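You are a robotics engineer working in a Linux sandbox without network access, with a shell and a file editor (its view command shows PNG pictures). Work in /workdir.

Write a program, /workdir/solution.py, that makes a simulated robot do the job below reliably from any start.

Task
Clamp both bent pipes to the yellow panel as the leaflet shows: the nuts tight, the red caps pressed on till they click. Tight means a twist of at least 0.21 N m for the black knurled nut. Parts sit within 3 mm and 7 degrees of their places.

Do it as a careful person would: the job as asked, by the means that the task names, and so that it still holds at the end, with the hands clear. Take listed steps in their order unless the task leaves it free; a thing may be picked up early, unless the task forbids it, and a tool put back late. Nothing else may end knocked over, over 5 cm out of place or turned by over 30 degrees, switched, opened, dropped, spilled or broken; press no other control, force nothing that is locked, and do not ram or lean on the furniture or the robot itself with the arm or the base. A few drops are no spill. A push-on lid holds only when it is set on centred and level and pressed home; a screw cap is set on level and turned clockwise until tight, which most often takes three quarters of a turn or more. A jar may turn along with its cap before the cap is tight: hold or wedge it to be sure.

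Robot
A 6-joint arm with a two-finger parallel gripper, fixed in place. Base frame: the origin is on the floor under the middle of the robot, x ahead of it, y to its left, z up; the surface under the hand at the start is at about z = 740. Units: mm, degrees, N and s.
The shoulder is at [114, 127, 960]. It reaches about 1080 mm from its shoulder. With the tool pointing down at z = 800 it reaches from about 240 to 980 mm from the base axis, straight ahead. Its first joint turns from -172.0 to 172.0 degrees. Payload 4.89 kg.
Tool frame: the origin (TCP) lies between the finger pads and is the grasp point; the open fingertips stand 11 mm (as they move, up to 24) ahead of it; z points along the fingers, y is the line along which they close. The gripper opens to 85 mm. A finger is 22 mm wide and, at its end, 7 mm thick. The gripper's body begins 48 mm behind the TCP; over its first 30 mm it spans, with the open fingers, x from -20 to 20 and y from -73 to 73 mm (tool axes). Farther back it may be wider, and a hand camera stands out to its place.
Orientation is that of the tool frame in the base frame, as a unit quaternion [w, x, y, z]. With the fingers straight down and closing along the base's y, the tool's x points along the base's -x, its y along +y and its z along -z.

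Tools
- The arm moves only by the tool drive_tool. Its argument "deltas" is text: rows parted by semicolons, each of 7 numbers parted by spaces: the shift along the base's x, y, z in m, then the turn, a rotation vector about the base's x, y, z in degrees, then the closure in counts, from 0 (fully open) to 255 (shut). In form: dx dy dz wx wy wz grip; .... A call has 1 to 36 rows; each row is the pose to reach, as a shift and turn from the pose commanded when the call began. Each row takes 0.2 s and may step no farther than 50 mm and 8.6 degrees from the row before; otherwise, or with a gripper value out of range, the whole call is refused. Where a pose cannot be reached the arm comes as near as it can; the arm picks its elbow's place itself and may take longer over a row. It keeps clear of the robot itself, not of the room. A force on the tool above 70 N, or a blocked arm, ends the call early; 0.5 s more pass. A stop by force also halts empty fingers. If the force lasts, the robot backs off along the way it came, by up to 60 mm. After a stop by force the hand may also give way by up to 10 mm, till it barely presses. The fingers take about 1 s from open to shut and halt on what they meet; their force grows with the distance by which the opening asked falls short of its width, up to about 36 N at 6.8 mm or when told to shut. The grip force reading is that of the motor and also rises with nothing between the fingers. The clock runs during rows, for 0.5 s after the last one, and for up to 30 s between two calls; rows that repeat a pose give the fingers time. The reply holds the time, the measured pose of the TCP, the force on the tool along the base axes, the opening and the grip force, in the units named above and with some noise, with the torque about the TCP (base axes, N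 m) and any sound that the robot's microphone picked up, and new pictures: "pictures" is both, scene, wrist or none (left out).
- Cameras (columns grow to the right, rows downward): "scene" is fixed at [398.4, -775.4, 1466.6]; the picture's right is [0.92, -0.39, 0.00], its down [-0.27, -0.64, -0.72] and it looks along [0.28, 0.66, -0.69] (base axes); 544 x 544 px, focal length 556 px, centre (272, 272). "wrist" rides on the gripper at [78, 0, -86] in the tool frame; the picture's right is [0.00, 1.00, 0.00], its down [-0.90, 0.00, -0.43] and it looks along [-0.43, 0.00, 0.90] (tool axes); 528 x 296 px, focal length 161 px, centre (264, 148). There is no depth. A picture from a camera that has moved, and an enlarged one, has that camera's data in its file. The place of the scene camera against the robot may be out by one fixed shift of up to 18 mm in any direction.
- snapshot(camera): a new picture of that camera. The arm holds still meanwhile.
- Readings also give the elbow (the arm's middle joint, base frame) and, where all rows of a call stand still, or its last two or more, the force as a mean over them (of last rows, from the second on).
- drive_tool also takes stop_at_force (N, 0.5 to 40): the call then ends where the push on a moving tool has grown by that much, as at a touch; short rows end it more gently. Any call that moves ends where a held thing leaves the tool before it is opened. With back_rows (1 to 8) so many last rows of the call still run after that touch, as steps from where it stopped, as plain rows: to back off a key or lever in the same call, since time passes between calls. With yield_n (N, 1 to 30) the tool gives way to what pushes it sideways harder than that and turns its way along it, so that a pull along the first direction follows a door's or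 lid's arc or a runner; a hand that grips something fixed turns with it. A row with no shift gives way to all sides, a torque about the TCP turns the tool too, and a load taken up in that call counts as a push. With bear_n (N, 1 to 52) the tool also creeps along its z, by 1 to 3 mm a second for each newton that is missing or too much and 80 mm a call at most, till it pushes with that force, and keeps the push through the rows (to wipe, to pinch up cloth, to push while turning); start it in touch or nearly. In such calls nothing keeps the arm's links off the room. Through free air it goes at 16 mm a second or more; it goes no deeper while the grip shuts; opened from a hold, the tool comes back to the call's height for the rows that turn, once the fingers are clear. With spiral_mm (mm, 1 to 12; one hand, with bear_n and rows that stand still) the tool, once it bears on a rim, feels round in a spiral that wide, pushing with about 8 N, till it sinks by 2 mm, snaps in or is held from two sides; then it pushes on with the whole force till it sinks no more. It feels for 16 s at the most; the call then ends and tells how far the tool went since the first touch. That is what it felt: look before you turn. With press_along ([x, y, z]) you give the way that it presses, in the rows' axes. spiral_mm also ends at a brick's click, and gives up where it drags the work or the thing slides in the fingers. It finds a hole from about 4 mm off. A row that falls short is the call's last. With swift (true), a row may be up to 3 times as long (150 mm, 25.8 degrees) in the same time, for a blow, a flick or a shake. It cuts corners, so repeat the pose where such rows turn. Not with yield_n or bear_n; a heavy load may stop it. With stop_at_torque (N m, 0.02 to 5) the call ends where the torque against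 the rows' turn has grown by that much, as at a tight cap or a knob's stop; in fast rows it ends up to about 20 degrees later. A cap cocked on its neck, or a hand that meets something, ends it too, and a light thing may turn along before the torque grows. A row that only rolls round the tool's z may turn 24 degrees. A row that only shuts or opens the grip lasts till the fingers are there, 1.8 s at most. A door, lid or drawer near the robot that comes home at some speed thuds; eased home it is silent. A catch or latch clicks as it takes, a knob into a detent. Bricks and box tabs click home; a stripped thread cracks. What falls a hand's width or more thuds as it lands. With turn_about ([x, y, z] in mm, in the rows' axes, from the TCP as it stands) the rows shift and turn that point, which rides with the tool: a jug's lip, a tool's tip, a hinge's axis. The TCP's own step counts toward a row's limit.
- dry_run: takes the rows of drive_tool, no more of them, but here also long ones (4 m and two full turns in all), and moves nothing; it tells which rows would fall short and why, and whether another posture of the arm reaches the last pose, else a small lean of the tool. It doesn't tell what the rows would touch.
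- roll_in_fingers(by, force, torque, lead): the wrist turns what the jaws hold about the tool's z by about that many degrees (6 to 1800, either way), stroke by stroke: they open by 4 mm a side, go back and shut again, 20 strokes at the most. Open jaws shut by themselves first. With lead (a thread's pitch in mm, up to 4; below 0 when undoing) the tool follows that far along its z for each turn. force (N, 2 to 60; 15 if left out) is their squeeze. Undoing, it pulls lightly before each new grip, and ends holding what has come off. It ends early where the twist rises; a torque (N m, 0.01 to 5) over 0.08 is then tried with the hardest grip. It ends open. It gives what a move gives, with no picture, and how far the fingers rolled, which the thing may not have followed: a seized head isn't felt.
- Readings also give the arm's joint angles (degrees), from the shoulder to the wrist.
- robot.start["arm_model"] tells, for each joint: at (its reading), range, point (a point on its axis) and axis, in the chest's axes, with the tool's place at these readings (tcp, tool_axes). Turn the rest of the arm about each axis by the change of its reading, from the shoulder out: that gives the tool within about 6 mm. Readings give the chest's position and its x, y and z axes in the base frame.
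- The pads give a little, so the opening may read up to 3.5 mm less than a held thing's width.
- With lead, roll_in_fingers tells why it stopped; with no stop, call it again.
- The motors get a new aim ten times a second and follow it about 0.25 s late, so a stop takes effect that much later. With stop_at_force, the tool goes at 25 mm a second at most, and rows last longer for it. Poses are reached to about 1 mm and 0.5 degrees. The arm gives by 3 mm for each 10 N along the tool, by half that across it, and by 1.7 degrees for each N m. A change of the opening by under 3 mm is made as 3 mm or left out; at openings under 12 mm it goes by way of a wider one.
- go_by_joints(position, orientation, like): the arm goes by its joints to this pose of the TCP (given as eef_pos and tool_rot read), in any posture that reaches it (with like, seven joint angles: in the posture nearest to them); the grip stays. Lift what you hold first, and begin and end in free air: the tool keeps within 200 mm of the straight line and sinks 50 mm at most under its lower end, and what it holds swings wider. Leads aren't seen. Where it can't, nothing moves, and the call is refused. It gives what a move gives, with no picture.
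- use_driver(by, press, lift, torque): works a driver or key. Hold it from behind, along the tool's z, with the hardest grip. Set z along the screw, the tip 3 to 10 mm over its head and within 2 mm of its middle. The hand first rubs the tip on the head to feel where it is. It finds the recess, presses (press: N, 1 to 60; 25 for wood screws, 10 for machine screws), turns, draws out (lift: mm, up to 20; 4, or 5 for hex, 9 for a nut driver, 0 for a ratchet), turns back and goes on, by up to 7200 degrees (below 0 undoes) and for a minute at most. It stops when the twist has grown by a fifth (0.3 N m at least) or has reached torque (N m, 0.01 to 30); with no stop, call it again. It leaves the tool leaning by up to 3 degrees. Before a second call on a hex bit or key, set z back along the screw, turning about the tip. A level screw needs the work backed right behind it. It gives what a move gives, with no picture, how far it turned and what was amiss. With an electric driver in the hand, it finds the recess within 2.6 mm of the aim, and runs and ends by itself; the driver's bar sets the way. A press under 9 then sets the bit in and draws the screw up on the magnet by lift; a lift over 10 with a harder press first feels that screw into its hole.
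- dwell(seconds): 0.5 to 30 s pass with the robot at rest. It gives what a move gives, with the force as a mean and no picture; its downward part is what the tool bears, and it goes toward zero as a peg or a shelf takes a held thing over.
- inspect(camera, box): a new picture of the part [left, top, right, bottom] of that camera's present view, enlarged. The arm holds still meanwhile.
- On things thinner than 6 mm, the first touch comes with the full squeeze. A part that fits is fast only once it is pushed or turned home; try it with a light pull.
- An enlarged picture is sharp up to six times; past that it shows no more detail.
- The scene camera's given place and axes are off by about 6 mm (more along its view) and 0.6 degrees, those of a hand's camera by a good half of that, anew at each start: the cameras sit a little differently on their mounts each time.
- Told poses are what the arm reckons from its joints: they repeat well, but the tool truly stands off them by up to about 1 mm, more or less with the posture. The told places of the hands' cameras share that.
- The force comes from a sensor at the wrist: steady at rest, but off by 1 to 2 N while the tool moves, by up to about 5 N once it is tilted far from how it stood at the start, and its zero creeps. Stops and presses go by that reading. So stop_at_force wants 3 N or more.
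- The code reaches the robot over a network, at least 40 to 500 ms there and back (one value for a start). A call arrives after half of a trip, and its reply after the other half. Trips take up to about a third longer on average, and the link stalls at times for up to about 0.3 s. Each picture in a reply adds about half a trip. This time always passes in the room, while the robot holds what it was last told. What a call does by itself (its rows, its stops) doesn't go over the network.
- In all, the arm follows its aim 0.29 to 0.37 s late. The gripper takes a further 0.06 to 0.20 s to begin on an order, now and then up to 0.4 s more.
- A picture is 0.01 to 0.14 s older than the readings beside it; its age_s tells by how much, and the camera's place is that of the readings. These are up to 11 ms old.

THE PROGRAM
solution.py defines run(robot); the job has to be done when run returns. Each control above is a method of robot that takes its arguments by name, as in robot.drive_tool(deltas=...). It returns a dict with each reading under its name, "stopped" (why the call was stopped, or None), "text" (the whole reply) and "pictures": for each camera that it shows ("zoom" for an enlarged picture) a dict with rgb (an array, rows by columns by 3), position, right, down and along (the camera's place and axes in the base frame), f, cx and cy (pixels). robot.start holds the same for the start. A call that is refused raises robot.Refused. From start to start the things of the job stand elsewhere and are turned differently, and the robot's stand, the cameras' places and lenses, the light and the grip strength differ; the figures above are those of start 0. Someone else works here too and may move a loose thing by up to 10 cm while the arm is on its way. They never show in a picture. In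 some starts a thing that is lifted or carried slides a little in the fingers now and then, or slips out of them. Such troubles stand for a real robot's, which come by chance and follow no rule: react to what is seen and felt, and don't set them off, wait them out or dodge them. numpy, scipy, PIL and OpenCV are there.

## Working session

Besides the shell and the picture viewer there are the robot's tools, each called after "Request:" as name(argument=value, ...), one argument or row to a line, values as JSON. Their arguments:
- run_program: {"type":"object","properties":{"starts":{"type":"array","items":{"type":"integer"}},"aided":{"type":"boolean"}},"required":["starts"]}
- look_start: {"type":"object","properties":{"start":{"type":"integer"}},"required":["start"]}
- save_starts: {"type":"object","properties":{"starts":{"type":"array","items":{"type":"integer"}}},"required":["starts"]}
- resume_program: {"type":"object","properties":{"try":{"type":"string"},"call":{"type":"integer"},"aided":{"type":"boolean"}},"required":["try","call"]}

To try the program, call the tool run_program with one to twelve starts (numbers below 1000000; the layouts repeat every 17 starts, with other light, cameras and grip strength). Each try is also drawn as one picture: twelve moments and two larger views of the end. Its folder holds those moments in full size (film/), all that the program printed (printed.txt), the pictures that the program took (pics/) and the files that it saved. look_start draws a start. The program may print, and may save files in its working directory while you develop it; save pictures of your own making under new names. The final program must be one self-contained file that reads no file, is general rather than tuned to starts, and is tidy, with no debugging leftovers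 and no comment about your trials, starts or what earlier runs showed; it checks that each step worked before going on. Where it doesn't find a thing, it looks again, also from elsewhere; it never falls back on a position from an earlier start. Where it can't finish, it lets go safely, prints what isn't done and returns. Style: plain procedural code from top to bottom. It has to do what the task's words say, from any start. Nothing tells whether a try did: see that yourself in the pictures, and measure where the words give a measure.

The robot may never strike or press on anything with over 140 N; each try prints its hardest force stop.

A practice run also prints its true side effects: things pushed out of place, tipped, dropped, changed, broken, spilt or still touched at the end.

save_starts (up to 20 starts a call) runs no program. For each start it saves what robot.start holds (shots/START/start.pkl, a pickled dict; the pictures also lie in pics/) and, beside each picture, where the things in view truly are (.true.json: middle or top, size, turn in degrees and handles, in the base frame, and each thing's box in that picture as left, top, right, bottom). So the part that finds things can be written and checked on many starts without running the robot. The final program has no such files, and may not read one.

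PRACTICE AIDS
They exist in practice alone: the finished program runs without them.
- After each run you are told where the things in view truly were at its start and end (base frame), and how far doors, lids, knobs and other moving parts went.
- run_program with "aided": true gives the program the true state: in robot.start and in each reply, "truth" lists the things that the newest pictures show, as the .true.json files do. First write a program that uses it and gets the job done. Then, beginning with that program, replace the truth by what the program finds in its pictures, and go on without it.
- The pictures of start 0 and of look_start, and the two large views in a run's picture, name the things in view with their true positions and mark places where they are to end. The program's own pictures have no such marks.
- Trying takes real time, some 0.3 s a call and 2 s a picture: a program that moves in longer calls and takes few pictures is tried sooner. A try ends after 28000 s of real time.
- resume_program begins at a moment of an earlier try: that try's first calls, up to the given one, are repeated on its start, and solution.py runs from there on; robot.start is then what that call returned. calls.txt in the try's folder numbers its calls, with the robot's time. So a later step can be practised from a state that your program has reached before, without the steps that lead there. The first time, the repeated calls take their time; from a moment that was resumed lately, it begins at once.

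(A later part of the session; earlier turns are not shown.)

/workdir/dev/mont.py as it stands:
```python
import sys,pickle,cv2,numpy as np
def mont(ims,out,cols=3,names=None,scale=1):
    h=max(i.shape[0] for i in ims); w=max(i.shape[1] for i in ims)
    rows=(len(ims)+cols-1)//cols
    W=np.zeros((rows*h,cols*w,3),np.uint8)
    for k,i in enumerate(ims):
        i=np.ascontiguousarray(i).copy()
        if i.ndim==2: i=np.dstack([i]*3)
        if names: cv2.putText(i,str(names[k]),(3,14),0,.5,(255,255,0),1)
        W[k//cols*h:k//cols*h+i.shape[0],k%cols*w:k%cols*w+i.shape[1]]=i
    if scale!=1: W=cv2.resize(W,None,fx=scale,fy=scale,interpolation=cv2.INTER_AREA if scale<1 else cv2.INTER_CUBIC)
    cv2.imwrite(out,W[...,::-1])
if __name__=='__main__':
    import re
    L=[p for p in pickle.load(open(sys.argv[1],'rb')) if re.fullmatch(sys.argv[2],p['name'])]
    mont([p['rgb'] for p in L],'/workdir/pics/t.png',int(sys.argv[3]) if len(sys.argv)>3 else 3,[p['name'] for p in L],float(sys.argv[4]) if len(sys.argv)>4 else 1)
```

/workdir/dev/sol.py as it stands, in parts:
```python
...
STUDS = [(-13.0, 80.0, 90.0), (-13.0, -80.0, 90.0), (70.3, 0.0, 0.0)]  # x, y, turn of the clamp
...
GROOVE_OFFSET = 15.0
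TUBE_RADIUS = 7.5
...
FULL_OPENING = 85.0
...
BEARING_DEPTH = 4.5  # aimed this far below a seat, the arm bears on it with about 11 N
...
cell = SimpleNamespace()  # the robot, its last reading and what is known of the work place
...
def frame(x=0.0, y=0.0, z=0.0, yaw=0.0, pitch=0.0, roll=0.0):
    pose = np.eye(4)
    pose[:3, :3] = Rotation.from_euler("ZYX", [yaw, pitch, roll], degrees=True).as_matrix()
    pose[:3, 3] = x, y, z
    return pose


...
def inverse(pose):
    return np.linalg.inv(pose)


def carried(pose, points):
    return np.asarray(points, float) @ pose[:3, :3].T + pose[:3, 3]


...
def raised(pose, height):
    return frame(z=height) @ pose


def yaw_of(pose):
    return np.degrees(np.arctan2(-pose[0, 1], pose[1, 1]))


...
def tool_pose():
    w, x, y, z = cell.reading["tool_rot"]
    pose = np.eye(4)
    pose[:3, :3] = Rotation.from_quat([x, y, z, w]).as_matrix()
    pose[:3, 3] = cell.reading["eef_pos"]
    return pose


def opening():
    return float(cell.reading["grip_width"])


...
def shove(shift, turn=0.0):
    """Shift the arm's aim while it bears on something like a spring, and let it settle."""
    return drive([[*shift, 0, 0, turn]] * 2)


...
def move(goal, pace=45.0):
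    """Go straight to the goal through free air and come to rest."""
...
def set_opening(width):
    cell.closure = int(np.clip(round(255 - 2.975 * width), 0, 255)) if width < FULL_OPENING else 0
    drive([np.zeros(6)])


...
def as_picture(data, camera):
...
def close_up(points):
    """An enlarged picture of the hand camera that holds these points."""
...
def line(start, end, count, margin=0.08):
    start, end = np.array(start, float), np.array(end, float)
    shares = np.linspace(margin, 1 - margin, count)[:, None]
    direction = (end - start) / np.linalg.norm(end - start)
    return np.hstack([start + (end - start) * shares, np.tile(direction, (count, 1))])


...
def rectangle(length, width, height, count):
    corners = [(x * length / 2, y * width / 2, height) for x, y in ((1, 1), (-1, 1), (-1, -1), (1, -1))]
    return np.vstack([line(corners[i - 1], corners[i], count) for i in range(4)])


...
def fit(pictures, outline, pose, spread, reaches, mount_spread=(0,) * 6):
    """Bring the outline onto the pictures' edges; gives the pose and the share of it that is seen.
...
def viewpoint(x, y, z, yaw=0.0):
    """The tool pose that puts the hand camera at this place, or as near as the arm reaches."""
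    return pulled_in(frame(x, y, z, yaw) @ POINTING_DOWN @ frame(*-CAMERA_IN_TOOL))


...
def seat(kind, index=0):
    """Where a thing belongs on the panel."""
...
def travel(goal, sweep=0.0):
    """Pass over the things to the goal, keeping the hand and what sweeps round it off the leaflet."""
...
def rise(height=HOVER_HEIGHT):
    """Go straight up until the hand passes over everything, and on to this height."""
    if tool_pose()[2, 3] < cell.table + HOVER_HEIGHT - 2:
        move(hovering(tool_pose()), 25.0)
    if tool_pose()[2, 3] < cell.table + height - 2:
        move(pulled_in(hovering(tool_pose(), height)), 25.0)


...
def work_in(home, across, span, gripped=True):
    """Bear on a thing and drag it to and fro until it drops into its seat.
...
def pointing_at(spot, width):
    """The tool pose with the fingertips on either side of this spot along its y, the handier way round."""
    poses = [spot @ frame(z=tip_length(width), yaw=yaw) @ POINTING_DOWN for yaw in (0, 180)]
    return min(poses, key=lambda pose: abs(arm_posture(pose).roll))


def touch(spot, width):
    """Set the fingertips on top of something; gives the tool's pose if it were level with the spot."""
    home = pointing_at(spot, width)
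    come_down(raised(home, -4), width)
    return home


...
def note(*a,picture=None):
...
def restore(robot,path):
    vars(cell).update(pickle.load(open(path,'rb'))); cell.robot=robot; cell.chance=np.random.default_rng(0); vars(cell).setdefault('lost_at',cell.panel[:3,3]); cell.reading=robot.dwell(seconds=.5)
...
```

View /workdir/pics/t.png

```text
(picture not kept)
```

```bash
cd /workdir && python3 - <<'E'
import cv2,glob,numpy as np,sys
sys.path.insert(0,'dev')
from mont import mont
fs=sorted(glob.glob('/workdir/runs/050_start43/film/*'))
ims=[]
for i in (1,8,9,10,11):
    im=cv2.imread(fs[i])[...,::-1]
    c=im[130:250,290:430]
    c=cv2.resize(c,None,fx=4,fy=4,interpolation=cv2.INTER_CUBIC).copy()
    for x in range(0,560,80): cv2.line(c,(x,0),(x,479),(255,255,255),1)
    for y in range(0,480,80): cv2.line(c,(0,y),(559,y),(255,255,255),1)
    ims.append(c)
mont(ims,'/workdir/pics/t.png',3,[fs[i].split('/')[-1] for i in (1,8,9,10,11)],1.0)
E
grep -l . runs/0*/printed.txt | wc -l; cat start0/pics/000_scene.true.json 2>/dev/null | head -30; ls shots | head
```

```text
98
0
1
10
11
12
13
14
15
16
2
```

View /workdir/pics/t.png

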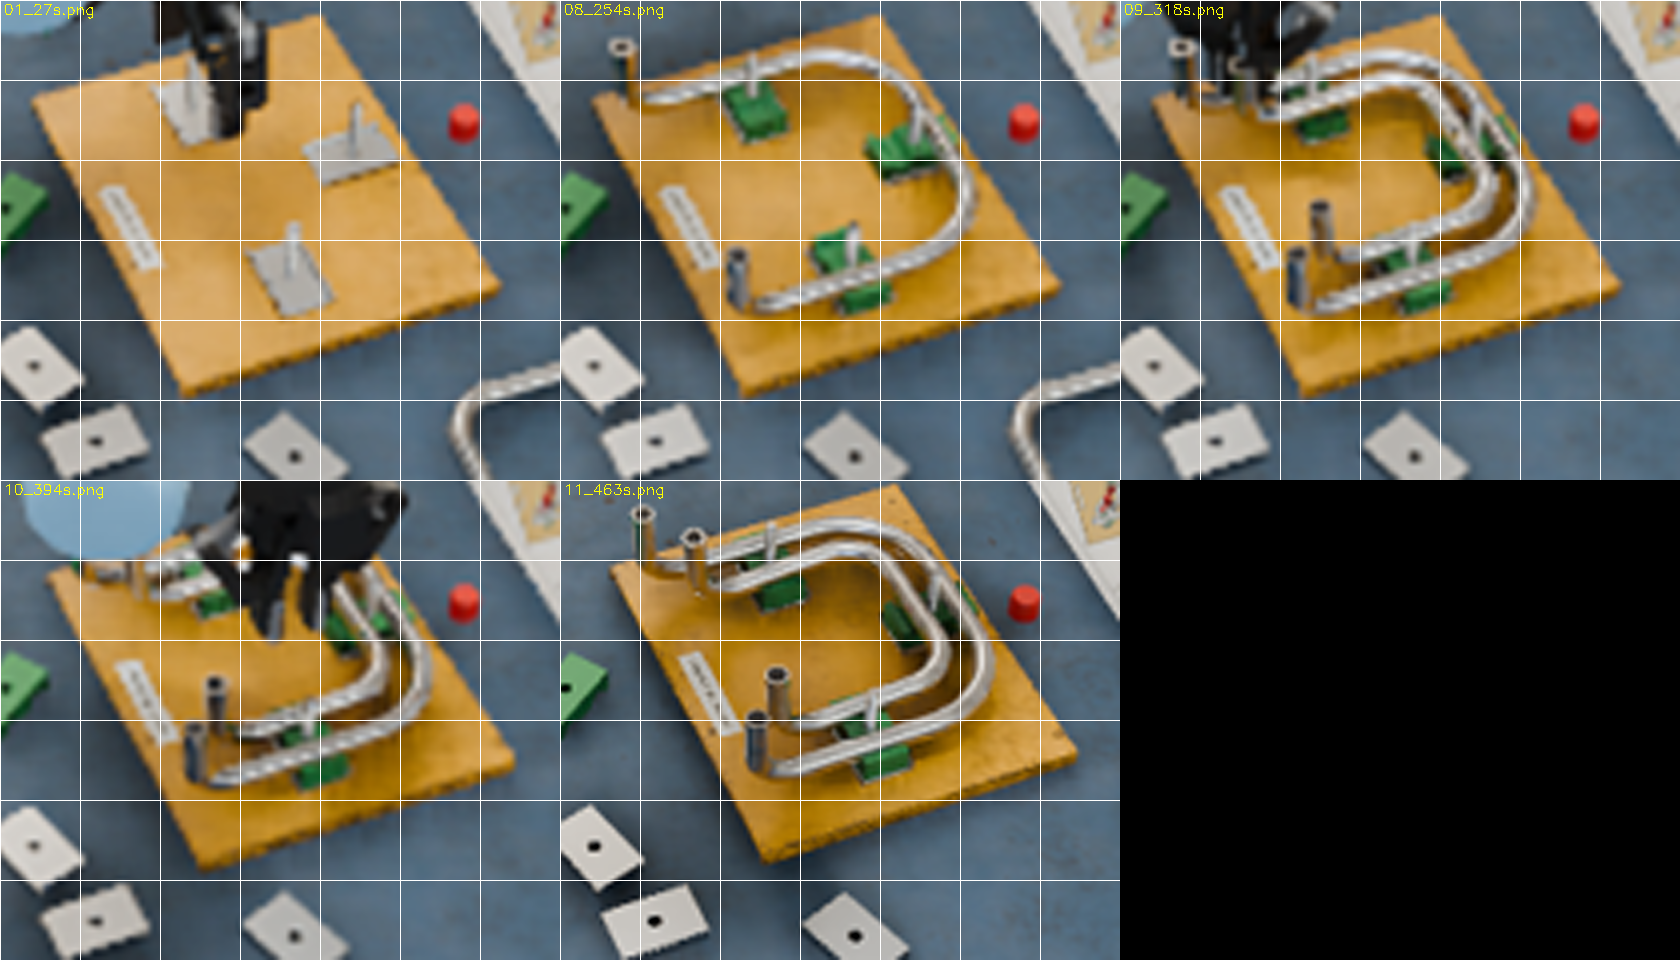

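```bash
cd /workdir && cat > dev/x_a.py <<'E'

def panel_by_scene(guess):
    p=as_picture(cell.robot.inspect(camera='scene',box=[215,160,395,340])['pictures']['zoom'],'scene')
    pose,s=fit([p],panel_outline,guess,(20,20,0,0,0,3),(20,12,8,5,3,2))
    return pose,s
def run(robot):
    restore(robot,'/workdir/runs/050_start43/s16.state')
    cell.closure=int(round(255-2.975*20))
    P,s=panel_by_scene(cell.panel); note('panel',P[:3,3],yaw_of(P),s)
    across=(seat('upper',2))[:3,0]
    for step,tw in [(1.2,0)]*4+[(-1.2,0)]+[(-1.2,0)]*12+[(1.2,0.8)]+[(1.2,0)]*12:
        st=shove(step*across,tw)
        Q,s=panel_by_scene(P)
        note(step,tool_pose()[:3,3],opening(),cell.reading['ft_force'],st,Q[:2,3]-P[:2,3],yaw_of(Q)-yaw_of(P),s)
E
cat dev/sol.py dev/x_a.py > solution.py
```

```text
(no output)
```

Request:
resume_program(
  try="050_start43",
  call=207,
)

```text
start 43: the program ran to its end; ended at 382 s after 62 calls; force stops 0; side effects: none; picture: runs/053_start43/film.png
truly, at the start (base frame, mm): 
truly, at the end (base frame, mm): 
20 [779.  -79.2 810. ] 20.50 [-0.7, 0.1, 2.7] None [ 0.05 -1.41] -0.07 0.66 
 349.6 1.20 [779.5 -79.5 810. ] 20.50 [-1.9, 0.3, 2.7] None [ 0.05 -1.48] -0.08 0.66 
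 350.8 1.20 [780.2 -79.1 810. ] 20.50 [-2.2, -0.9, 3.3] None [ 0.05 -1.43] -0.08 0.64 
 352.0 -1.20 [780.1 -79.1 810. ] 20.50 [-0.8, -0.4, 3.1] None [ 0.06 -1.46] -0.09 0.70 
 353.1 -1.20 [779.8 -79.  810. ] 20.50 [1.3, -0.8, 2.2] None [ 0.05 -1.46] -0.08 0.68 
 354.3 -1.20 [778.  -79.3 809.5] 20.50 [0.8, -0.1, 1.5] None [ 0.03 -1.13] -0.06 0.58 
 355.6 -1.20 [777.3 -79.  809.5] 20.50 [1.2, -0.7, 2.2] None [ 0.04 -1.41] -0.07 0.68 
 356.8 -1.20 [775.  -78.8 809.4] 20.50 [0.1, 0.2, 0.3] None [ 0.07 -1.33] -0.08 0.68 
 358.0 -1.20 [773.7 -79.2 809.5] 20.50 [0.6, -0.2, 0.0] None [ 0.02 -0.83] 0.01 0.49 
 359.2 -1.20 [772.7 -79.  809.6] 20.50 [0.6, -0.3, -0.2] None [ 0.04 -1.17] -0.07 0.63 
 360.4 -1.20 [771.9 -78.6 809.5] 20.50 [0.7, 0.1, -0.2] None [ 0.05 -1.23] -0.07 0.61 
 361.6 -1.20 [770.7 -79.2 809.5] 20.50 [0.0, -0.2, 0.2] None [ 0.04 -0.25] 0.05 0.47 
 362.8 -1.20 [769.7 -78.7 809.7] 20.50 [-0.1, -0.2, -0.3] None [ 0.04 -0.2 ] 0.03 0.48 
 364.0 -1.20 [768.3 -79.2 809.6] 20.50 [-0.1, -0.3, -0.5] None [0.01 0.01] 0.01 0.52 
 365.1 -1.20 [767.7 -79.  809.6] 20.50 [0.4, -0.3, -0.7] None [0.02 0.15] -0.00 0.51 
 366.3 -1.20 [766.1 -79.6 809.4] 20.50 [0.4, -0.4, 0.0] None [0.03 0.08] 0.02 0.52 
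 367.5 1.20 [767.4 -79.  809.6] 20.50 [0.4, -0.3, -0.3] None [ 0.02 -0.2 ] 0.02 0.50 
 368.7 1.20 [768.2 -79.4 809.6] 20.50 [-0.3, 0.0, -0.4] None [0.04 0.04] 0.01 0.51 
 369.9 1.20 [769.3 -78.8 809.2] 20.50 [0.2, 0.1, -0.5] None [ 0.04 -0.39] 0.02 0.50 
 371.1 1.20 [770.3 -79.2 809.4] 20.50 [0.2, -0.3, -0.1] None [ 0.04 -0.8 ] 0.03 0.51 
 372.3 1.20 [771.6 -79.6 809.4] 20.50 [-0.1, -0.5, -0.2] None [ 0.03 -0.14] 0.02 0.48 
 373.5 1.20 [772.6 -78.8 809.3] 20.50 [-0.3, -0.5, -0.1] None [ 0.02 -0.55] 0.02 0.52 
 374.7 1.20 [773.6 -79.3 809.3] 20.50 [-0.2, -0.3, 0.2] None [ 0.03 -1.25] -0.06 0.63 
 375.9 1.20 [774.9 -78.7 809.4] 20.50 [0.1, -0.1, -0.5] None [ 0.06 -1.31] -0.08 0.68 
 377.1 1.20 [776.6 -79.6 809.3] 20.50 [0.1, -0.7, -0.4] None [ 0.03 -1.41] -0.07 0.65 
 378.3 1.20 [778.  -78.8 809.3] 20.50 [-0.2, -0.6, 0.1] None [ 0.04 -1.36] -0.07 0.69 
 379.4 1.20 [779.  -79.4 809.4] 20.50 [0.1, -0.6, -0.1] None [ 0.07 -1.44] -0.06 0.71 
 380.8 1.20 [780.  -78.9 809.6] 20.50 [-1.0, -0.4, 0.3] None [ 0.06 -1.41] -0.07 0.69 
 382.0 1.20 [781.2 -79.1 809.2] 20.50 [-0.1, -0.2, 0.1] None [ 0.06 -1.44] -0.09 0.66
```

```bash
cd /workdir && cat > dev/x_a.py <<'E'

def panel_by_scene(guess):
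    p=as_picture(cell.robot.inspect(camera='scene',box=[215,160,395,340])['pictures']['zoom'],'scene')
    pose,s=fit([p],panel_outline,guess,(20,20,0,0,0,3),(20,12,8,5,3,2))
    return pose,s,p
def run(robot):
    global drive
    restore(robot,'/workdir/runs/050_start43/s16.state')
    cell.closure=int(round(255-2.975*20))
    P,s,p=panel_by_scene(cell.panel); note('panel',P[:3,3],yaw_of(P),s,picture=(p,panel_outline,P))
    old=drive
    def drive(steps,**o):
        st=old(steps,**o); Q,s,p=panel_by_scene(P)
        note(len(steps),np.array(steps[-1]),tool_pose()[:3,3],opening(),cell.reading['ft_force'],st,Q[:2,3]-P[:2,3],yaw_of(Q)-yaw_of(P),s,picture=(p,panel_outline,Q)); return st
    shove((0,0,BEARING_DEPTH/2))
    for index in (0,1):
        outward = GROOVE_OFFSET * -1 * (-1 if STUDS[index][1] < 0 else 1)
        crown = seat("upper", index) @ frame(outward, 0, TUBE_RADIUS)
        drags = work_in(touch(crown, 20), crown[:3, 0], 10, gripped=False)
E
cat dev/sol.py dev/x_a.py > solution.py
```

```text
(no output)
```

Request:
resume_program(
  try="050_start43",
  call=233,
)

```text
start 43: the program crashed; ended at 413 s after 52 calls; force stops 0; side effects: lset panel is still touched; picture: runs/054_start43/film.png
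truly, at the start (base frame, mm): 
truly, at the end (base frame, mm): 
]
 395.1 2 [-0.   1.2  0.   0.   0.   0. ] [706.1 -11.9 805. ] 19.50 [-1.6, -11.5, 10.5] None [-0.28  1.57] -0.39 0.54 [n014]
 396.4 2 [-0.   1.2  0.   0.   0.   0. ] [706.2 -10.6 805. ] 19.50 [0.5, -11.8, 10.2] None [-0.34  3.06] -0.46 0.54 [n015]
 397.6 2 [-0.   1.2  0.   0.   0.   0. ] [706.1  -9.  805. ] 19.50 [0.7, -11.4, 9.9] None [-0.49  4.54] -0.52 0.49 [n016]
 398.8 2 [-0.   1.2  0.   0.   0.   0. ] [706.5  -7.4 804.7] 19.50 [0.5, -11.1, 10.3] None [-0.51  6.14] -0.50 0.53 [n017]
 398.8 work in True 9.60 0.8 0.8 0.8 0.8 0.8 0.8 0.8 0.8 0.5 end 0.5 
 400.0 2 [0.   0.   2.25 0.   0.   0.  ] [706.5  -7.4 804.8] 19.50 [0.7, -10.2, 6.1] None [-0.48  6.02] -0.42 0.54 [n018]
 402.0 6 [ 0.    0.   80.64  0.    0.    0.  ] [705.3  -3.  882.4] 19.50 [0.1, -0.6, -0.3] None [-1.45  6.26] -0.37 0.67 [n019]
 403.4 3 [ 1.2  -4.4   3.04 -0.41 -0.4  -0.33] [707.1  -8.2 885.5] 19.50 [0.1, -0.8, -0.5] None [-1.46  6.26] -0.37 0.66 [n020]
 404.4 1 [0. 0. 0. 0. 0. 0.] [707.   -8.2 885.4] 19.50 [0.2, -0.8, -0.5] None [-1.44  6.26] -0.35 0.67 [n021]
 406.4 6 [  -1.45 -134.81    0.04    0.49    0.49    0.22] [ 705.7 -142.6  885.5] 19.50 [-0.2, -0.3, 0.1] None [-1.39  8.39] 0.05 0.55 [n022]
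 408.2 5 [ -0.15  -0.41 -60.32  -0.     0.16   0.06] [ 706.4 -142.8  829.6] 20.10 [0.4, 2.1, 9.9] None [-1.32  8.94] -0.25 0.51 [n023]
 409.7 3 [-0.85 -0.21 -4.42 -0.    0.32  0.06] [ 707.2 -142.7  828.9] 20.50 [3.3, 3.3, 17.4] None [-1.48  8.02] 0.18 0.47 [n024]
 411.1 3 [-1.65 -0.31 -3.72 -0.16  0.49 -0.02] [ 706.9 -142.6  828.7] 21.10 [5.5, 3.5, 24.3] None [-1.3   8.97] -0.32 0.52 [n025]
 412.5 3 [-1.35 -0.41 -3.52  0.32  0.81 -0.27] [ 707.3 -142.7  828.7] 21.40 [8.0, 5.9, 30.4] None [-1.54  7.26] 0.34 0.41 [n026]
Traceback (most recent call last):
  File "solution.py", line 2058, in run
    drags = work_in(touch(crown, 20), crown[:3, 0], 10, gripped=False)
                    ~~~~~^^^^^^^^^^^
  File "solution.py", line 1754, in touch
    come_down(raised(home, -4), width)
    ~~~~~~~~~^^^^^^^^^^^^^^^^^^^^^^^^^
  File "solution.py", line 1207, in come_down
    move(raised(home, slowly), 25.0)
    ~~~~^^^^^^^^^^^^^^^^^^^^^^^^^^^^
  File "solution.py", line 266, in move
    raise Failed("the arm does not reach its goal")
<run_path>.Failed: the arm does not reach its goal
```

```bash
cd /workdir && cut -c1-220 runs/054_start43/printed.txt
```

```text
 374.4 panel [727.09 -98.81 752.44] 0.99 0.49 [n001]
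 375.6 2 [0.   0.   2.25 0.   0.   0.  ] [773.9 -79.7 809.7] 20.50 [-8.6, 0.4, -2.7] None [ 0.02 -1.06] -0.12 0.63 [n002]
 377.6 6 [ 0.    0.   75.74  0.    0.    0.  ] [776.7 -79.2 887.2] 20.50 [0.2, 0.2, -0.4] None [ 0.04 -1.51] -0.40 0.75 [n003]
 379.0 3 [-2.8  -0.5  -1.76  0.11  0.57 -0.  ] [773.8 -80.1 884.8] 20.50 [0.3, 0.0, 0.3] None [ 0.03 -1.47] -0.35 0.76 [n004]
 380.0 1 [0. 0. 0. 0. 0. 0.] [773.8 -80.1 884.9] 20.50 [0.3, -0.3, 0.4] None [ 0.04 -1.47] -0.36 0.76 [n005]
 383.6 14 [-68.39  67.09   0.54  -0.9   -0.72 -90.4 ] [705.2 -12.7 886. ] 20.50 [0.3, -0.4, -0.4] None [-0.02 -1.49] -0.43 0.68 [n006]
 385.4 5 [  0.21  -0.31 -60.82  -0.16  -0.    -0.1 ] [705.3 -12.8 824.4] 20.50 [-0.1, 0.0, 0.4] None [-0.03 -1.52] -0.45 0.61 [n007]
 387.3 4 [  0.11  -0.21 -24.22   0.32  -0.16   0.22] [706.  -13.1 805.5] 20.50 [-0.4, -0.2, 0.6] stopped in row 4: the force on the tool changed by as much as was asked; the commanded pose now lies on the row's line, as 
 388.5 2 [ 0.    0.   -5.82  0.    0.    0.  ] [707.1 -13.  805. ] 20.80 [-0.1, 0.6, 11.6] None [-0.07  1.32] -0.47 0.55 [n009]
 389.7 2 [-0.   1.2  0.   0.   0.   0. ] [706.7 -12.9 805. ] 20.50 [1.4, -1.2, 10.4] None [-0.07  1.32] -0.49 0.52 [n010]
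 390.9 2 [-0.   1.2  0.   0.   0.   0. ] [706.7 -12.6 805. ] 20.50 [1.3, -3.6, 10.0] None [-0.06  1.31] -0.49 0.51 [n011]
 392.1 2 [-0.   1.2  0.   0.   0.   0. ] [706.8 -12.5 805. ] 20.50 [0.5, -6.0, 10.0] None [0.1  0.97] -0.30 0.51 [n012]
 393.9 2 [-0.   1.2  0.   0.   0.   0. ] [705.9 -12.  805. ] 19.50 [-0.9, -10.8, 12.2] None [-0.29  1.57] -0.46 0.53 [n013]
 395.1 2 [-0.   1.2  0.   0.   0.   0. ] [706.1 -11.9 805. ] 19.50 [-1.6, -11.5, 10.5] None [-0.28  1.57] -0.39 0.54 [n014]
 396.4 2 [-0.   1.2  0.   0.   0.   0. ] [706.2 -10.6 805. ] 19.50 [0.5, -11.8, 10.2] None [-0.34  3.06] -0.46 0.54 [n015]
 397.6 2 [-0.   1.2  0.   0.   0.   0. ] [706.1  -9.  805. ] 19.50 [0.7, -11.4, 9.9] None [-0.49  4.54] -0.52 0.49 [n016]
 398.8 2 [-0.   1.2  0.   0.   0.   0. ] [706.5  -7.4 804.7] 19.50 [0.5, -11.1, 10.3] None [-0.51  6.14] -0.50 0.53 [n017]
 398.8 work in True 9.60 0.8 0.8 0.8 0.8 0.8 0.8 0.8 0.8 0.5 end 0.5 
 400.0 2 [0.   0.   2.25 0.   0.   0.  ] [706.5  -7.4 804.8] 19.50 [0.7, -10.2, 6.1] None [-0.48  6.02] -0.42 0.54 [n018]
 402.0 6 [ 0.    0.   80.64  0.    0.    0.  ] [705.3  -3.  882.4] 19.50 [0.1, -0.6, -0.3] None [-1.45  6.26] -0.37 0.67 [n019]
 403.4 3 [ 1.2  -4.4   3.04 -0.41 -0.4  -0.33] [707.1  -8.2 885.5] 19.50 [0.1, -0.8, -0.5] None [-1.46  6.26] -0.37 0.66 [n020]
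 404.4 1 [0. 0. 0. 0. 0. 0.] [707.   -8.2 885.4] 19.50 [0.2, -0.8, -0.5] None [-1.44  6.26] -0.35 0.67 [n021]
 406.4 6 [  -1.45 -134.81    0.04    0.49    0.49    0.22] [ 705.7 -142.6  885.5] 19.50 [-0.2, -0.3, 0.1] None [-1.39  8.39] 0.05 0.55 [n022]
 408.2 5 [ -0.15  -0.41 -60.32  -0.     0.16   0.06] [ 706.4 -142.8  829.6] 20.10 [0.4, 2.1, 9.9] None [-1.32  8.94] -0.25 0.51 [n023]
 409.7 3 [-0.85 -0.21 -4.42 -0.    0.32  0.06] [ 707.2 -142.7  828.9] 20.50 [3.3, 3.3, 17.4] None [-1.48  8.02] 0.18 0.47 [n024]
 411.1 3 [-1.65 -0.31 -3.72 -0.16  0.49 -0.02] [ 706.9 -142.6  828.7] 21.10 [5.5, 3.5, 24.3] None [-1.3   8.97] -0.32 0.52 [n025]
 412.5 3 [-1.35 -0.41 -3.52  0.32  0.81 -0.27] [ 707.3 -142.7  828.7] 21.40 [8.0, 5.9, 30.4] None [-1.54  7.26] 0.34 0.41 [n026]
Traceback (most recent call last):
  File "solution.py", line 2058, in run
    drags = work_in(touch(crown, 20), crown[:3, 0], 10, gripped=False)
                    ~~~~~^^^^^^^^^^^
  File "solution.py", line 1754, in touch
    come_down(raised(home, -4), width)
    ~~~~~~~~~^^^^^^^^^^^^^^^^^^^^^^^^^
  File "solution.py", line 1207, in come_down
    move(raised(home, slowly), 25.0)
    ~~~~^^^^^^^^^^^^^^^^^^^^^^^^^^^^
  File "solution.py", line 266, in move
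    raise Failed("the arm does not reach its goal")
<run_path>.Failed: the arm does not reach its goal
```

```bash
cd /workdir && for d in runs/04[2-4]_start* runs/039* runs/04[01]*; do echo "== $d"; grep -h -E "== STEP|work in|RESEAT" $d/printed.txt | awk '/STEP/{s=$4" "$5} /work in/{ if (NF>9) print s": "$0} /RESEAT/{print}' | cut -c1-230; done
```

```text
== runs/042_start39
outer 0:  328.1 work in True -7.20 1.5 1.6 1.6 1.8 3.7 R 3.8 3.8 3.8 3.9 3.5 3.2 2.8 2.7 1.7 0.3 end 0.3 
outer 0:  367.6 work in True -6.00 1.4 3.0 R 3.3 3.3 3.3 2.5 1.0 -0.1 end -0.1 
== runs/042_start40
outer 0:  342.3 work in True -4.80 2.3 2.2 2.2 2.3 3.9 R 4.1 4.1 4.1 4.2 3.3 2.8 1.7 0.0 end 0.0 
outer 0:  360.7 work in True 4.80 1.3 1.3 1.3 0.7 0.1 end 0.1 
outer 0:  386.6 work in True -8.40 2.1 4.0 R 4.1 4.1 4.1 4.0 3.2 2.6 1.4 -0.3 end -0.3 
inner 0:  595.5 work in True -9.60 4.5 5.2 R 5.2 5.2 5.2 4.9 4.1 4.1 2.5 2.4 -0.4 end -0.4 
inner 0:  612.6 work in True 2.40 0.9 0.8 0.6 end 0.6 
upper 2:  679.9 work in True -3.60 2.0 3.5 R 3.5 3.5 3.4 -0.2 end -0.1 
upper 1:  766.5 work in True 2.40 2.0 2.0 0.5 end 0.4 
== runs/043_start39
outer 0:  302.8 work in True -6.00 1.3 1.1 1.1 1.4 3.2 R 3.4 3.4 3.4 3.5 3.4 2.9 2.6 1.6 0.8 end 0.8 
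outer 0:  343.4 work in True -7.20 2.8 3.8 R 3.9 3.9 3.8 3.6 2.8 1.5 0.1 end 0.1 
inner 0:  470.3 work in True -4.80 1.2 2.6 R 3.2 3.1 3.1 2.5 0.6 end 0.6 
upper 2:  546.1 work in True -2.40 2.6 3.2 3.1 3.4 R 3.4 3.4 3.4 3.4 0.2 end 0.2 
upper 0:  611.4 work in True -2.40 3.8 3.8 3.8 3.7 3.7 R 3.7 3.7 3.7 3.7 3.7 -0.1 end -0.1 
== runs/043_start41
outer 0:  330.7 work in True -8.40 3.4 3.4 4.5 R 4.5 4.5 4.5 4.6 3.9 3.4 3.3 2.2 0.6 end 0.6 
inner 0:  474.1 work in True -0.00 5.9 5.9 5.9 5.8 6.0 5.8 5.8 5.7 5.7 5.7 R 5.7 5.7 5.8 5.8 5.6 5.6 5.2 5.2 4.2 4.2 3.3 3.2 1.7 2.0 3.4 R 3.4 3.4 3.2 2.1 1.6 1.1 end 1.1 
inner 0:  513.2 work in True -9.60 4.6 4.5 4.5 4.7 4.7 5.6 R 5.5 5.5 5.5 5.5 5.5 5.6 4.3 4.2 3.9 3.9 3.1 3.0 -0.2 end -0.2 
upper 0:  630.1 work in True -2.40 2.2 2.2 2.2 3.0 R 3.0 3.0 3.0 3.0 -0.8 end -0.8 
upper 1:  688.0 work in True -1.20 3.1 3.0 3.0 3.1 2.9 R 2.9 2.9 2.9 2.8 -0.8 end -0.8 
== runs/043_start42
outer 0:  312.7 work in True -9.60 3.6 3.8 5.0 R 5.0 5.1 5.1 5.3 5.2 4.0 3.3 3.2 1.9 0.3 end 0.3 
== runs/043_start43
inner 0:  381.1 work in True -8.40 3.0 4.2 R 4.2 4.2 4.2 3.3 3.2 1.8 1.5 0.3 end 0.3 
upper 1:  582.7 work in True -2.40 2.4 2.3 2.3 2.3 2.3 R 2.3 2.3 2.3 2.3 2.3 1.2 1.2 1.1 R 1.2 1.2 1.3 1.3 1.2 1.9 R 1.8 1.8 1.7 1.0 end 1.0 
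plate 2:  709.1 work in False -2.40 5.8 5.8 5.7 5.7 5.7 R 5.7 5.7 5.7 5.6 5.6 5.6 5.4 5.4 R 5.4 5.4 5.4 5.3 5.3 5.3 5.2 5.1 R 5.0 5.0 5.0 4.9 5.0 4.8 4.9 4.8 R 4.7 4.7 end 4.7 
== runs/044_start43
== runs/044_start44
== runs/044_start45
== runs/044_start46
== runs/044_start47
== runs/044_start48
== runs/044_start49
== runs/044_start50
== runs/039_start35
 113.8 RESEAT lower 2 -0.59 
outer 0:  324.4 work in True -10.80 4.1 4.5 5.3 R 5.3 5.3 5.3 5.2 5.2 4.9 4.3 3.7 2.7 1.6 -0.4 end -0.4 
outer 0:  377.3 work in False 7.20 4.7 4.7 4.9 4.9 4.6 3.8 3.7 2.6 1.5 1.5 R 1.5 1.5 1.4 1.5 3.5 R 3.6 3.6 3.6 3.3 1.8 R 2.0 2.0 2.1 3.4 R 3.4 3.3 3.3 3.2 R 3.2 3.3 3.3 end 3.3 
outer 0:  408.6 work in True 2.40 3.8 3.8 3.8 3.7 2.9 2.9 1.9 2.2 2.9 R 2.9 2.8 2.7 2.7 2.2 0.8 end 0.8 
outer 0:  439.9 work in True -1.20 4.4 4.2 3.8 2.8 2.0 2.3 3.1 R 3.2 3.2 3.3 3.4 2.4 1.7 0.3 end 0.3 
outer 0:  463.3 work in True 6.00 2.7 2.8 2.5 2.4 1.5 0.6 end 0.6 
upper 2:  645.4 work in True -2.40 1.9 2.5 R 2.5 2.5 1.1 1.1 1.1 R 1.2 1.2 1.2 1.2 1.8 R 1.5 1.6 -0.0 end -0.0 
upper 0:  701.1 work in True 3.60 1.1 0.7 1.7 R 1.6 1.5 1.0 1.3 1.9 R 1.8 1.6 1.5 1.5 1.5 1.9 1.8 R 0.7 end 0.5 
== runs/039_start36
== runs/039_start37
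 159.8 RESEAT lower 2 -0.36 
outer 0:  352.2 work in True -7.20 1.9 3.3 R 3.6 3.7 3.5 3.0 2.3 1.8 0.2 end 0.2 
inner 0:  487.2 work in True 2.40 6.2 6.2 6.1 6.1 6.1 6.2 6.0 6.0 6.0 6.2 R 6.1 6.2 6.2 6.3 6.1 6.2 5.6 5.1 5.1 4.8 3.3 3.2 3.2 4.2 R 4.1 3.8 3.7 3.5 1.9 1.5 1.2 end 1.2 
inner 0:  533.0 work in True 1.20 3.0 3.0 3.0 3.3 4.5 R 4.5 4.4 4.4 4.4 4.3 4.1 3.3 3.2 2.1 1.6 1.1 3.8 R 3.6 3.7 3.6 3.3 3.0 2.0 1.4 1.3 0.5 end 0.5 
inner 0:  599.0 work in False -9.60 4.3 4.7 5.1 R 5.2 5.2 5.2 5.1 5.4 4.6 4.1 4.1 3.3 3.2 1.8 R 1.5 1.4 2.3 R 2.9 R 3.1 3.8 R 3.9 3.9 3.9 2.6 R 2.6 2.7 3.9 R 4.4 4.3 4.3 R 4.2 end 4.2 
inner 0:  657.3 work in True -10.80 4.1 4.5 5.1 R 5.1 5.1 5.1 5.1 4.8 3.9 3.2 3.1 2.0 1.1 -0.1 end -0.1 
upper 2:  735.1 work in True -0.00 0.6 0.8 0.8 0.8 1.1 R 1.1 1.1 1.1 0.7 end 0.7 
 762.9 RESEAT upper 2 1.54 
upper 2:  778.7 work in True 2.40 1.0 1.0 -1.9 end -1.8 
upper 0:  825.7 work in True 3.60 2.4 2.4 2.4 -0.7 end -0.7 
 853.7 RESEAT upper 0 0.14 
 877.1 RESEAT upper 0 -0.06 
 900.5 RESEAT upper 0 -0.06 
 924.0 RESEAT upper 0 -0.06 
== runs/039_start38
outer 0:  264.4 work in True 4.80 1.6 1.6 1.5 0.7 0.6 end 0.6 
upper 2:  405.8 work in True 2.40 1.7 1.6 0.3 end 0.3 
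upper 1:  471.9 work in True 3.60 3.4 3.4 3.4 -0.0 end -0.0 
== runs/040_start35
== runs/041_start36
```

```bash
cd /workdir && cat > dev/x_a.py <<'E'

def st(tag,home): note(tag,tool_pose()[:3,3]-home[:3,3],opening(),cell.reading['ft_force'],cell.reading['stopped'])
def watch(look):
    rise(); set_opening(FULL_OPENING); travel(look)
    p=close_up(carried(cell.panel,rectangle(240,290,0,2)[:,:3]))
    pose,s=fit([p],panel_outline,cell.panel,(10,10,0,0,0,3),(16,10,6,4,3,2))
    note('panel',(inverse(cell.panel)@pose)[:2,3],yaw_of(pose)-yaw_of(cell.panel),s,picture=(p,panel_outline,pose))
def run(robot):
    restore(robot,'/workdir/runs/050_start43/s16.state')
    cell.closure=int(round(255-2.975*20))
    crown = seat("upper", 2) @ frame(-GROOVE_OFFSET, 0, TUBE_RADIUS)
    home=pointing_at(crown,20)
    st('start',home)
    for f in (8,15,25):
        drive([np.zeros(6)]*8,bear_n=f,yield_n=1,press_along=[0,0,-1]); st('yield %d'%f,home)
    look=viewpoint(*carried(cell.panel,(-40,0,270)))
    watch(look); watch(look)
    move(raised(look,-50)); watch(look)
E
cat dev/sol.py dev/x_a.py > solution.py
```

```text
(no output)
```

Request:
resume_program(
  try="050_start43",
  call=206,
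)

```text
start 43: the program ran to its end; ended at 362 s after 15 calls; force stops 0; side effects: none; picture: runs/055_start43/film.png
truly, at the start (base frame, mm): 
truly, at the end (base frame, mm): 
 344.4 start [ 1.32 -1.36  5.62] 18.50 [-10.0, -1.2, 21.5] None 
 346.7 yield 8 [ 1.22 -1.56  5.82] 17.50 [1.5, -0.8, 7.8] None 
 349.0 yield 15 [ 1.12 -1.66  5.62] 18.20 [-2.0, 0.3, 15.4] None 
 351.3 yield 25 [ 0.92 -1.36  5.52] 18.50 [0.9, -0.3, 24.7] None 
 352.5 EVENT None stopped in row 4: the held thing left the tool; the commanded pose is now the measured one [772.5 -78.5 854.9] 20.50 
 357.2 panel [-0.01 -0.15] -0.01 0.97 [n001]
 358.2 panel [-0.08 -0.12] -0.01 0.97 [n002]
 362.2 panel [-0.08  0.  ] 0.00 0.97 [n003]
```

```bash
cd /workdir && cat > dev/x_a.py <<'E'

def st(tag,home): note(tag,tool_pose()[:3,3]-home[:3,3],opening(),cell.reading['ft_force'],cell.reading['stopped'] and cell.reading['stopped'][:40])
def watch(look):
    rise(); set_opening(FULL_OPENING); travel(look)
    p=close_up(carried(cell.panel,rectangle(240,290,0,2)[:,:3]))
    pose,s=fit([p],panel_outline,cell.panel,(10,10,0,0,0,3),(16,10,6,4,3,2))
    note('panel',(inverse(cell.panel)@pose)[:2,3],yaw_of(pose)-yaw_of(cell.panel),s,picture=(p,panel_outline,pose))
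def run(robot):
    restore(robot,'/workdir/runs/050_start43/s16.state')
    cell.closure=int(round(255-2.975*20))
    crown = seat("upper", 2) @ frame(-GROOVE_OFFSET, 0, TUBE_RADIUS)
    home=pointing_at(crown,20)
    st('start',home)
    B=7
    for step in [0,0]+[-1.2]*14+[1.2]*14:
        shove(step*crown[:3,0]-(0,0,np.clip((B-cell.reading['ft_force'][2])/2.5,-1,2))); st(step,home)
    look=viewpoint(*carried(cell.panel,(-40,0,270)))
    watch(look)
E
cat dev/sol.py dev/x_a.py > solution.py
```

```text
(no output)
```

Request:
resume_program(
  try="050_start43",
  call=205,
)

```text
start 43: the program ran to its end; ended at 383 s after 36 calls; force stops 0; side effects: none; picture: runs/056_start43/film.png
truly, at the start (base frame, mm): 
truly, at the end (base frame, mm): 
 343.3 start [ 1.22 -1.66  5.52] 18.50 [-9.6, -0.8, 22.1] None 
 344.4 0 [ 1.22 -1.26  5.62] 18.20 [-7.3, -1.6, 18.8] None 
 345.5 0 [ 1.32 -1.56  5.62] 18.20 [-7.9, -1.0, 17.2] None 
 346.6 -1.20 [ 1.12 -1.36  5.72] 18.20 [-3.1, -1.6, 13.8] None 
 347.7 -1.20 [ 1.12 -0.86  5.72] 17.50 [0.8, -1.7, 11.4] None 
 348.8 -1.20 [ 1.12 -0.66  5.82] 17.50 [2.8, -0.9, 9.2] None 
 349.9 -1.20 [-0.58 -0.06  5.42] 17.20 [3.4, -0.7, 7.3] None 
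 351.2 EVENT None stopped in row 2: the held thing left the tool; the commanded pose is now the measured one [770.9 -77.6 809.1] 20.10 
 351.2 -1.20 [-2.88  0.34  4.92] 20.10 [0.4, 0.0, 0.6] stopped in row 2: the held thing left th 
 352.3 -1.20 [-3.08  0.24  4.72] 20.50 [1.8, -0.5, 3.4] None 
 353.4 -1.20 [-4.38 -0.16  4.02] 20.50 [1.9, 0.1, 4.4] None 
 354.5 -1.20 [-4.98 -0.76  3.52] 20.50 [2.1, 0.3, 6.6] None 
 355.6 -1.20 [-4.98 -0.76  3.42] 20.50 [1.8, 0.1, 6.7] None 
 356.7 -1.20 [-7.78 -0.36  2.02] 20.50 [2.2, -1.0, 4.2] None 
 357.8 -1.20 [-9.08 -0.86  0.72] 20.50 [2.3, -0.3, 3.7] None 
 358.9 -1.20 [-9.98 -0.46 -0.28] 20.50 [3.5, -1.2, 5.0] None 
 360.0 -1.20 [-10.88  -0.56  -0.28] 20.50 [3.8, -0.2, 6.1] None 
 361.1 -1.20 [-12.08  -0.46  -0.38] 20.50 [4.4, 0.4, 7.5] None 
 362.2 1.20 [-11.88  -0.56  -0.28] 20.50 [-0.1, 0.3, 6.8] None 
 363.3 1.20 [-11.68  -0.46  -0.38] 20.50 [-3.4, -1.0, 7.5] None 
 364.4 1.20 [-11.38  -0.36  -0.38] 20.50 [-4.1, -0.6, 7.9] None 
 365.5 1.20 [-10.18  -0.46  -0.38] 20.50 [-4.7, -0.2, 8.1] None 
 366.7 1.20 [-8.78 -0.66 -0.18] 20.50 [-4.6, -0.2, 7.5] None 
 367.8 1.20 [-7.28 -0.56 -0.08] 20.50 [-3.3, -0.1, 5.2] None 
 368.9 1.20 [-6.18 -0.76 -0.18] 20.50 [-4.0, -0.2, 7.6] None 
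 369.9 1.20 [-5.08 -0.86 -0.28] 20.50 [-4.0, 0.0, 7.8] None 
 371.0 1.20 [-4.28 -0.76 -0.18] 20.50 [-4.4, -0.4, 7.8] None 
 372.1 1.20 [-2.68 -0.76 -0.08] 20.50 [-2.9, -0.7, 5.1] None 
 373.2 1.20 [-1.28 -0.56 -0.18] 20.50 [-4.2, -0.2, 6.6] None 
 374.3 1.20 [ 0.12 -1.06 -0.08] 20.50 [-4.4, 0.0, 6.9] None 
 375.4 1.20 [ 1.02 -0.86 -0.28] 20.50 [-4.6, -0.6, 6.8] None 
 376.5 1.20 [ 2.52 -0.76 -0.18] 20.50 [-4.6, -0.3, 7.3] None 
 383.1 panel [ 0.13 -0.05] 0.01 0.97 [n001]
```

```bash
cd /workdir && cut -c1-200 $(ls -d runs/* | tail -1)/printed.txt
```

```text
 343.3 start [ 1.22 -1.66  5.52] 18.50 [-9.6, -0.8, 22.1] None 
 344.4 0 [ 1.22 -1.26  5.62] 18.20 [-7.3, -1.6, 18.8] None 
 345.5 0 [ 1.32 -1.56  5.62] 18.20 [-7.9, -1.0, 17.2] None 
 346.6 -1.20 [ 1.12 -1.36  5.72] 18.20 [-3.1, -1.6, 13.8] None 
 347.7 -1.20 [ 1.12 -0.86  5.72] 17.50 [0.8, -1.7, 11.4] None 
 348.8 -1.20 [ 1.12 -0.66  5.82] 17.50 [2.8, -0.9, 9.2] None 
 349.9 -1.20 [-0.58 -0.06  5.42] 17.20 [3.4, -0.7, 7.3] None 
 351.2 EVENT None stopped in row 2: the held thing left the tool; the commanded pose is now the measured one [770.9 -77.6 809.1] 20.10 
 351.2 -1.20 [-2.88  0.34  4.92] 20.10 [0.4, 0.0, 0.6] stopped in row 2: the held thing left th 
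 352.3 -1.20 [-3.08  0.24  4.72] 20.50 [1.8, -0.5, 3.4] None 
 353.4 -1.20 [-4.38 -0.16  4.02] 20.50 [1.9, 0.1, 4.4] None 
 354.5 -1.20 [-4.98 -0.76  3.52] 20.50 [2.1, 0.3, 6.6] None 
 355.6 -1.20 [-4.98 -0.76  3.42] 20.50 [1.8, 0.1, 6.7] None 
 356.7 -1.20 [-7.78 -0.36  2.02] 20.50 [2.2, -1.0, 4.2] None 
 357.8 -1.20 [-9.08 -0.86  0.72] 20.50 [2.3, -0.3, 3.7] None 
 358.9 -1.20 [-9.98 -0.46 -0.28] 20.50 [3.5, -1.2, 5.0] None 
 360.0 -1.20 [-10.88  -0.56  -0.28] 20.50 [3.8, -0.2, 6.1] None 
 361.1 -1.20 [-12.08  -0.46  -0.38] 20.50 [4.4, 0.4, 7.5] None 
 362.2 1.20 [-11.88  -0.56  -0.28] 20.50 [-0.1, 0.3, 6.8] None 
 363.3 1.20 [-11.68  -0.46  -0.38] 20.50 [-3.4, -1.0, 7.5] None 
 364.4 1.20 [-11.38  -0.36  -0.38] 20.50 [-4.1, -0.6, 7.9] None 
 365.5 1.20 [-10.18  -0.46  -0.38] 20.50 [-4.7, -0.2, 8.1] None 
 366.7 1.20 [-8.78 -0.66 -0.18] 20.50 [-4.6, -0.2, 7.5] None 
 367.8 1.20 [-7.28 -0.56 -0.08] 20.50 [-3.3, -0.1, 5.2] None 
 368.9 1.20 [-6.18 -0.76 -0.18] 20.50 [-4.0, -0.2, 7.6] None 
 369.9 1.20 [-5.08 -0.86 -0.28] 20.50 [-4.0, 0.0, 7.8] None 
 371.0 1.20 [-4.28 -0.76 -0.18] 20.50 [-4.4, -0.4, 7.8] None 
 372.1 1.20 [-2.68 -0.76 -0.08] 20.50 [-2.9, -0.7, 5.1] None 
 373.2 1.20 [-1.28 -0.56 -0.18] 20.50 [-4.2, -0.2, 6.6] None 
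 374.3 1.20 [ 0.12 -1.06 -0.08] 20.50 [-4.4, 0.0, 6.9] None 
 375.4 1.20 [ 1.02 -0.86 -0.28] 20.50 [-4.6, -0.6, 6.8] None 
 376.5 1.20 [ 2.52 -0.76 -0.18] 20.50 [-4.6, -0.3, 7.3] None 
 383.1 panel [ 0.13 -0.05] 0.01 0.97 [n001]
```

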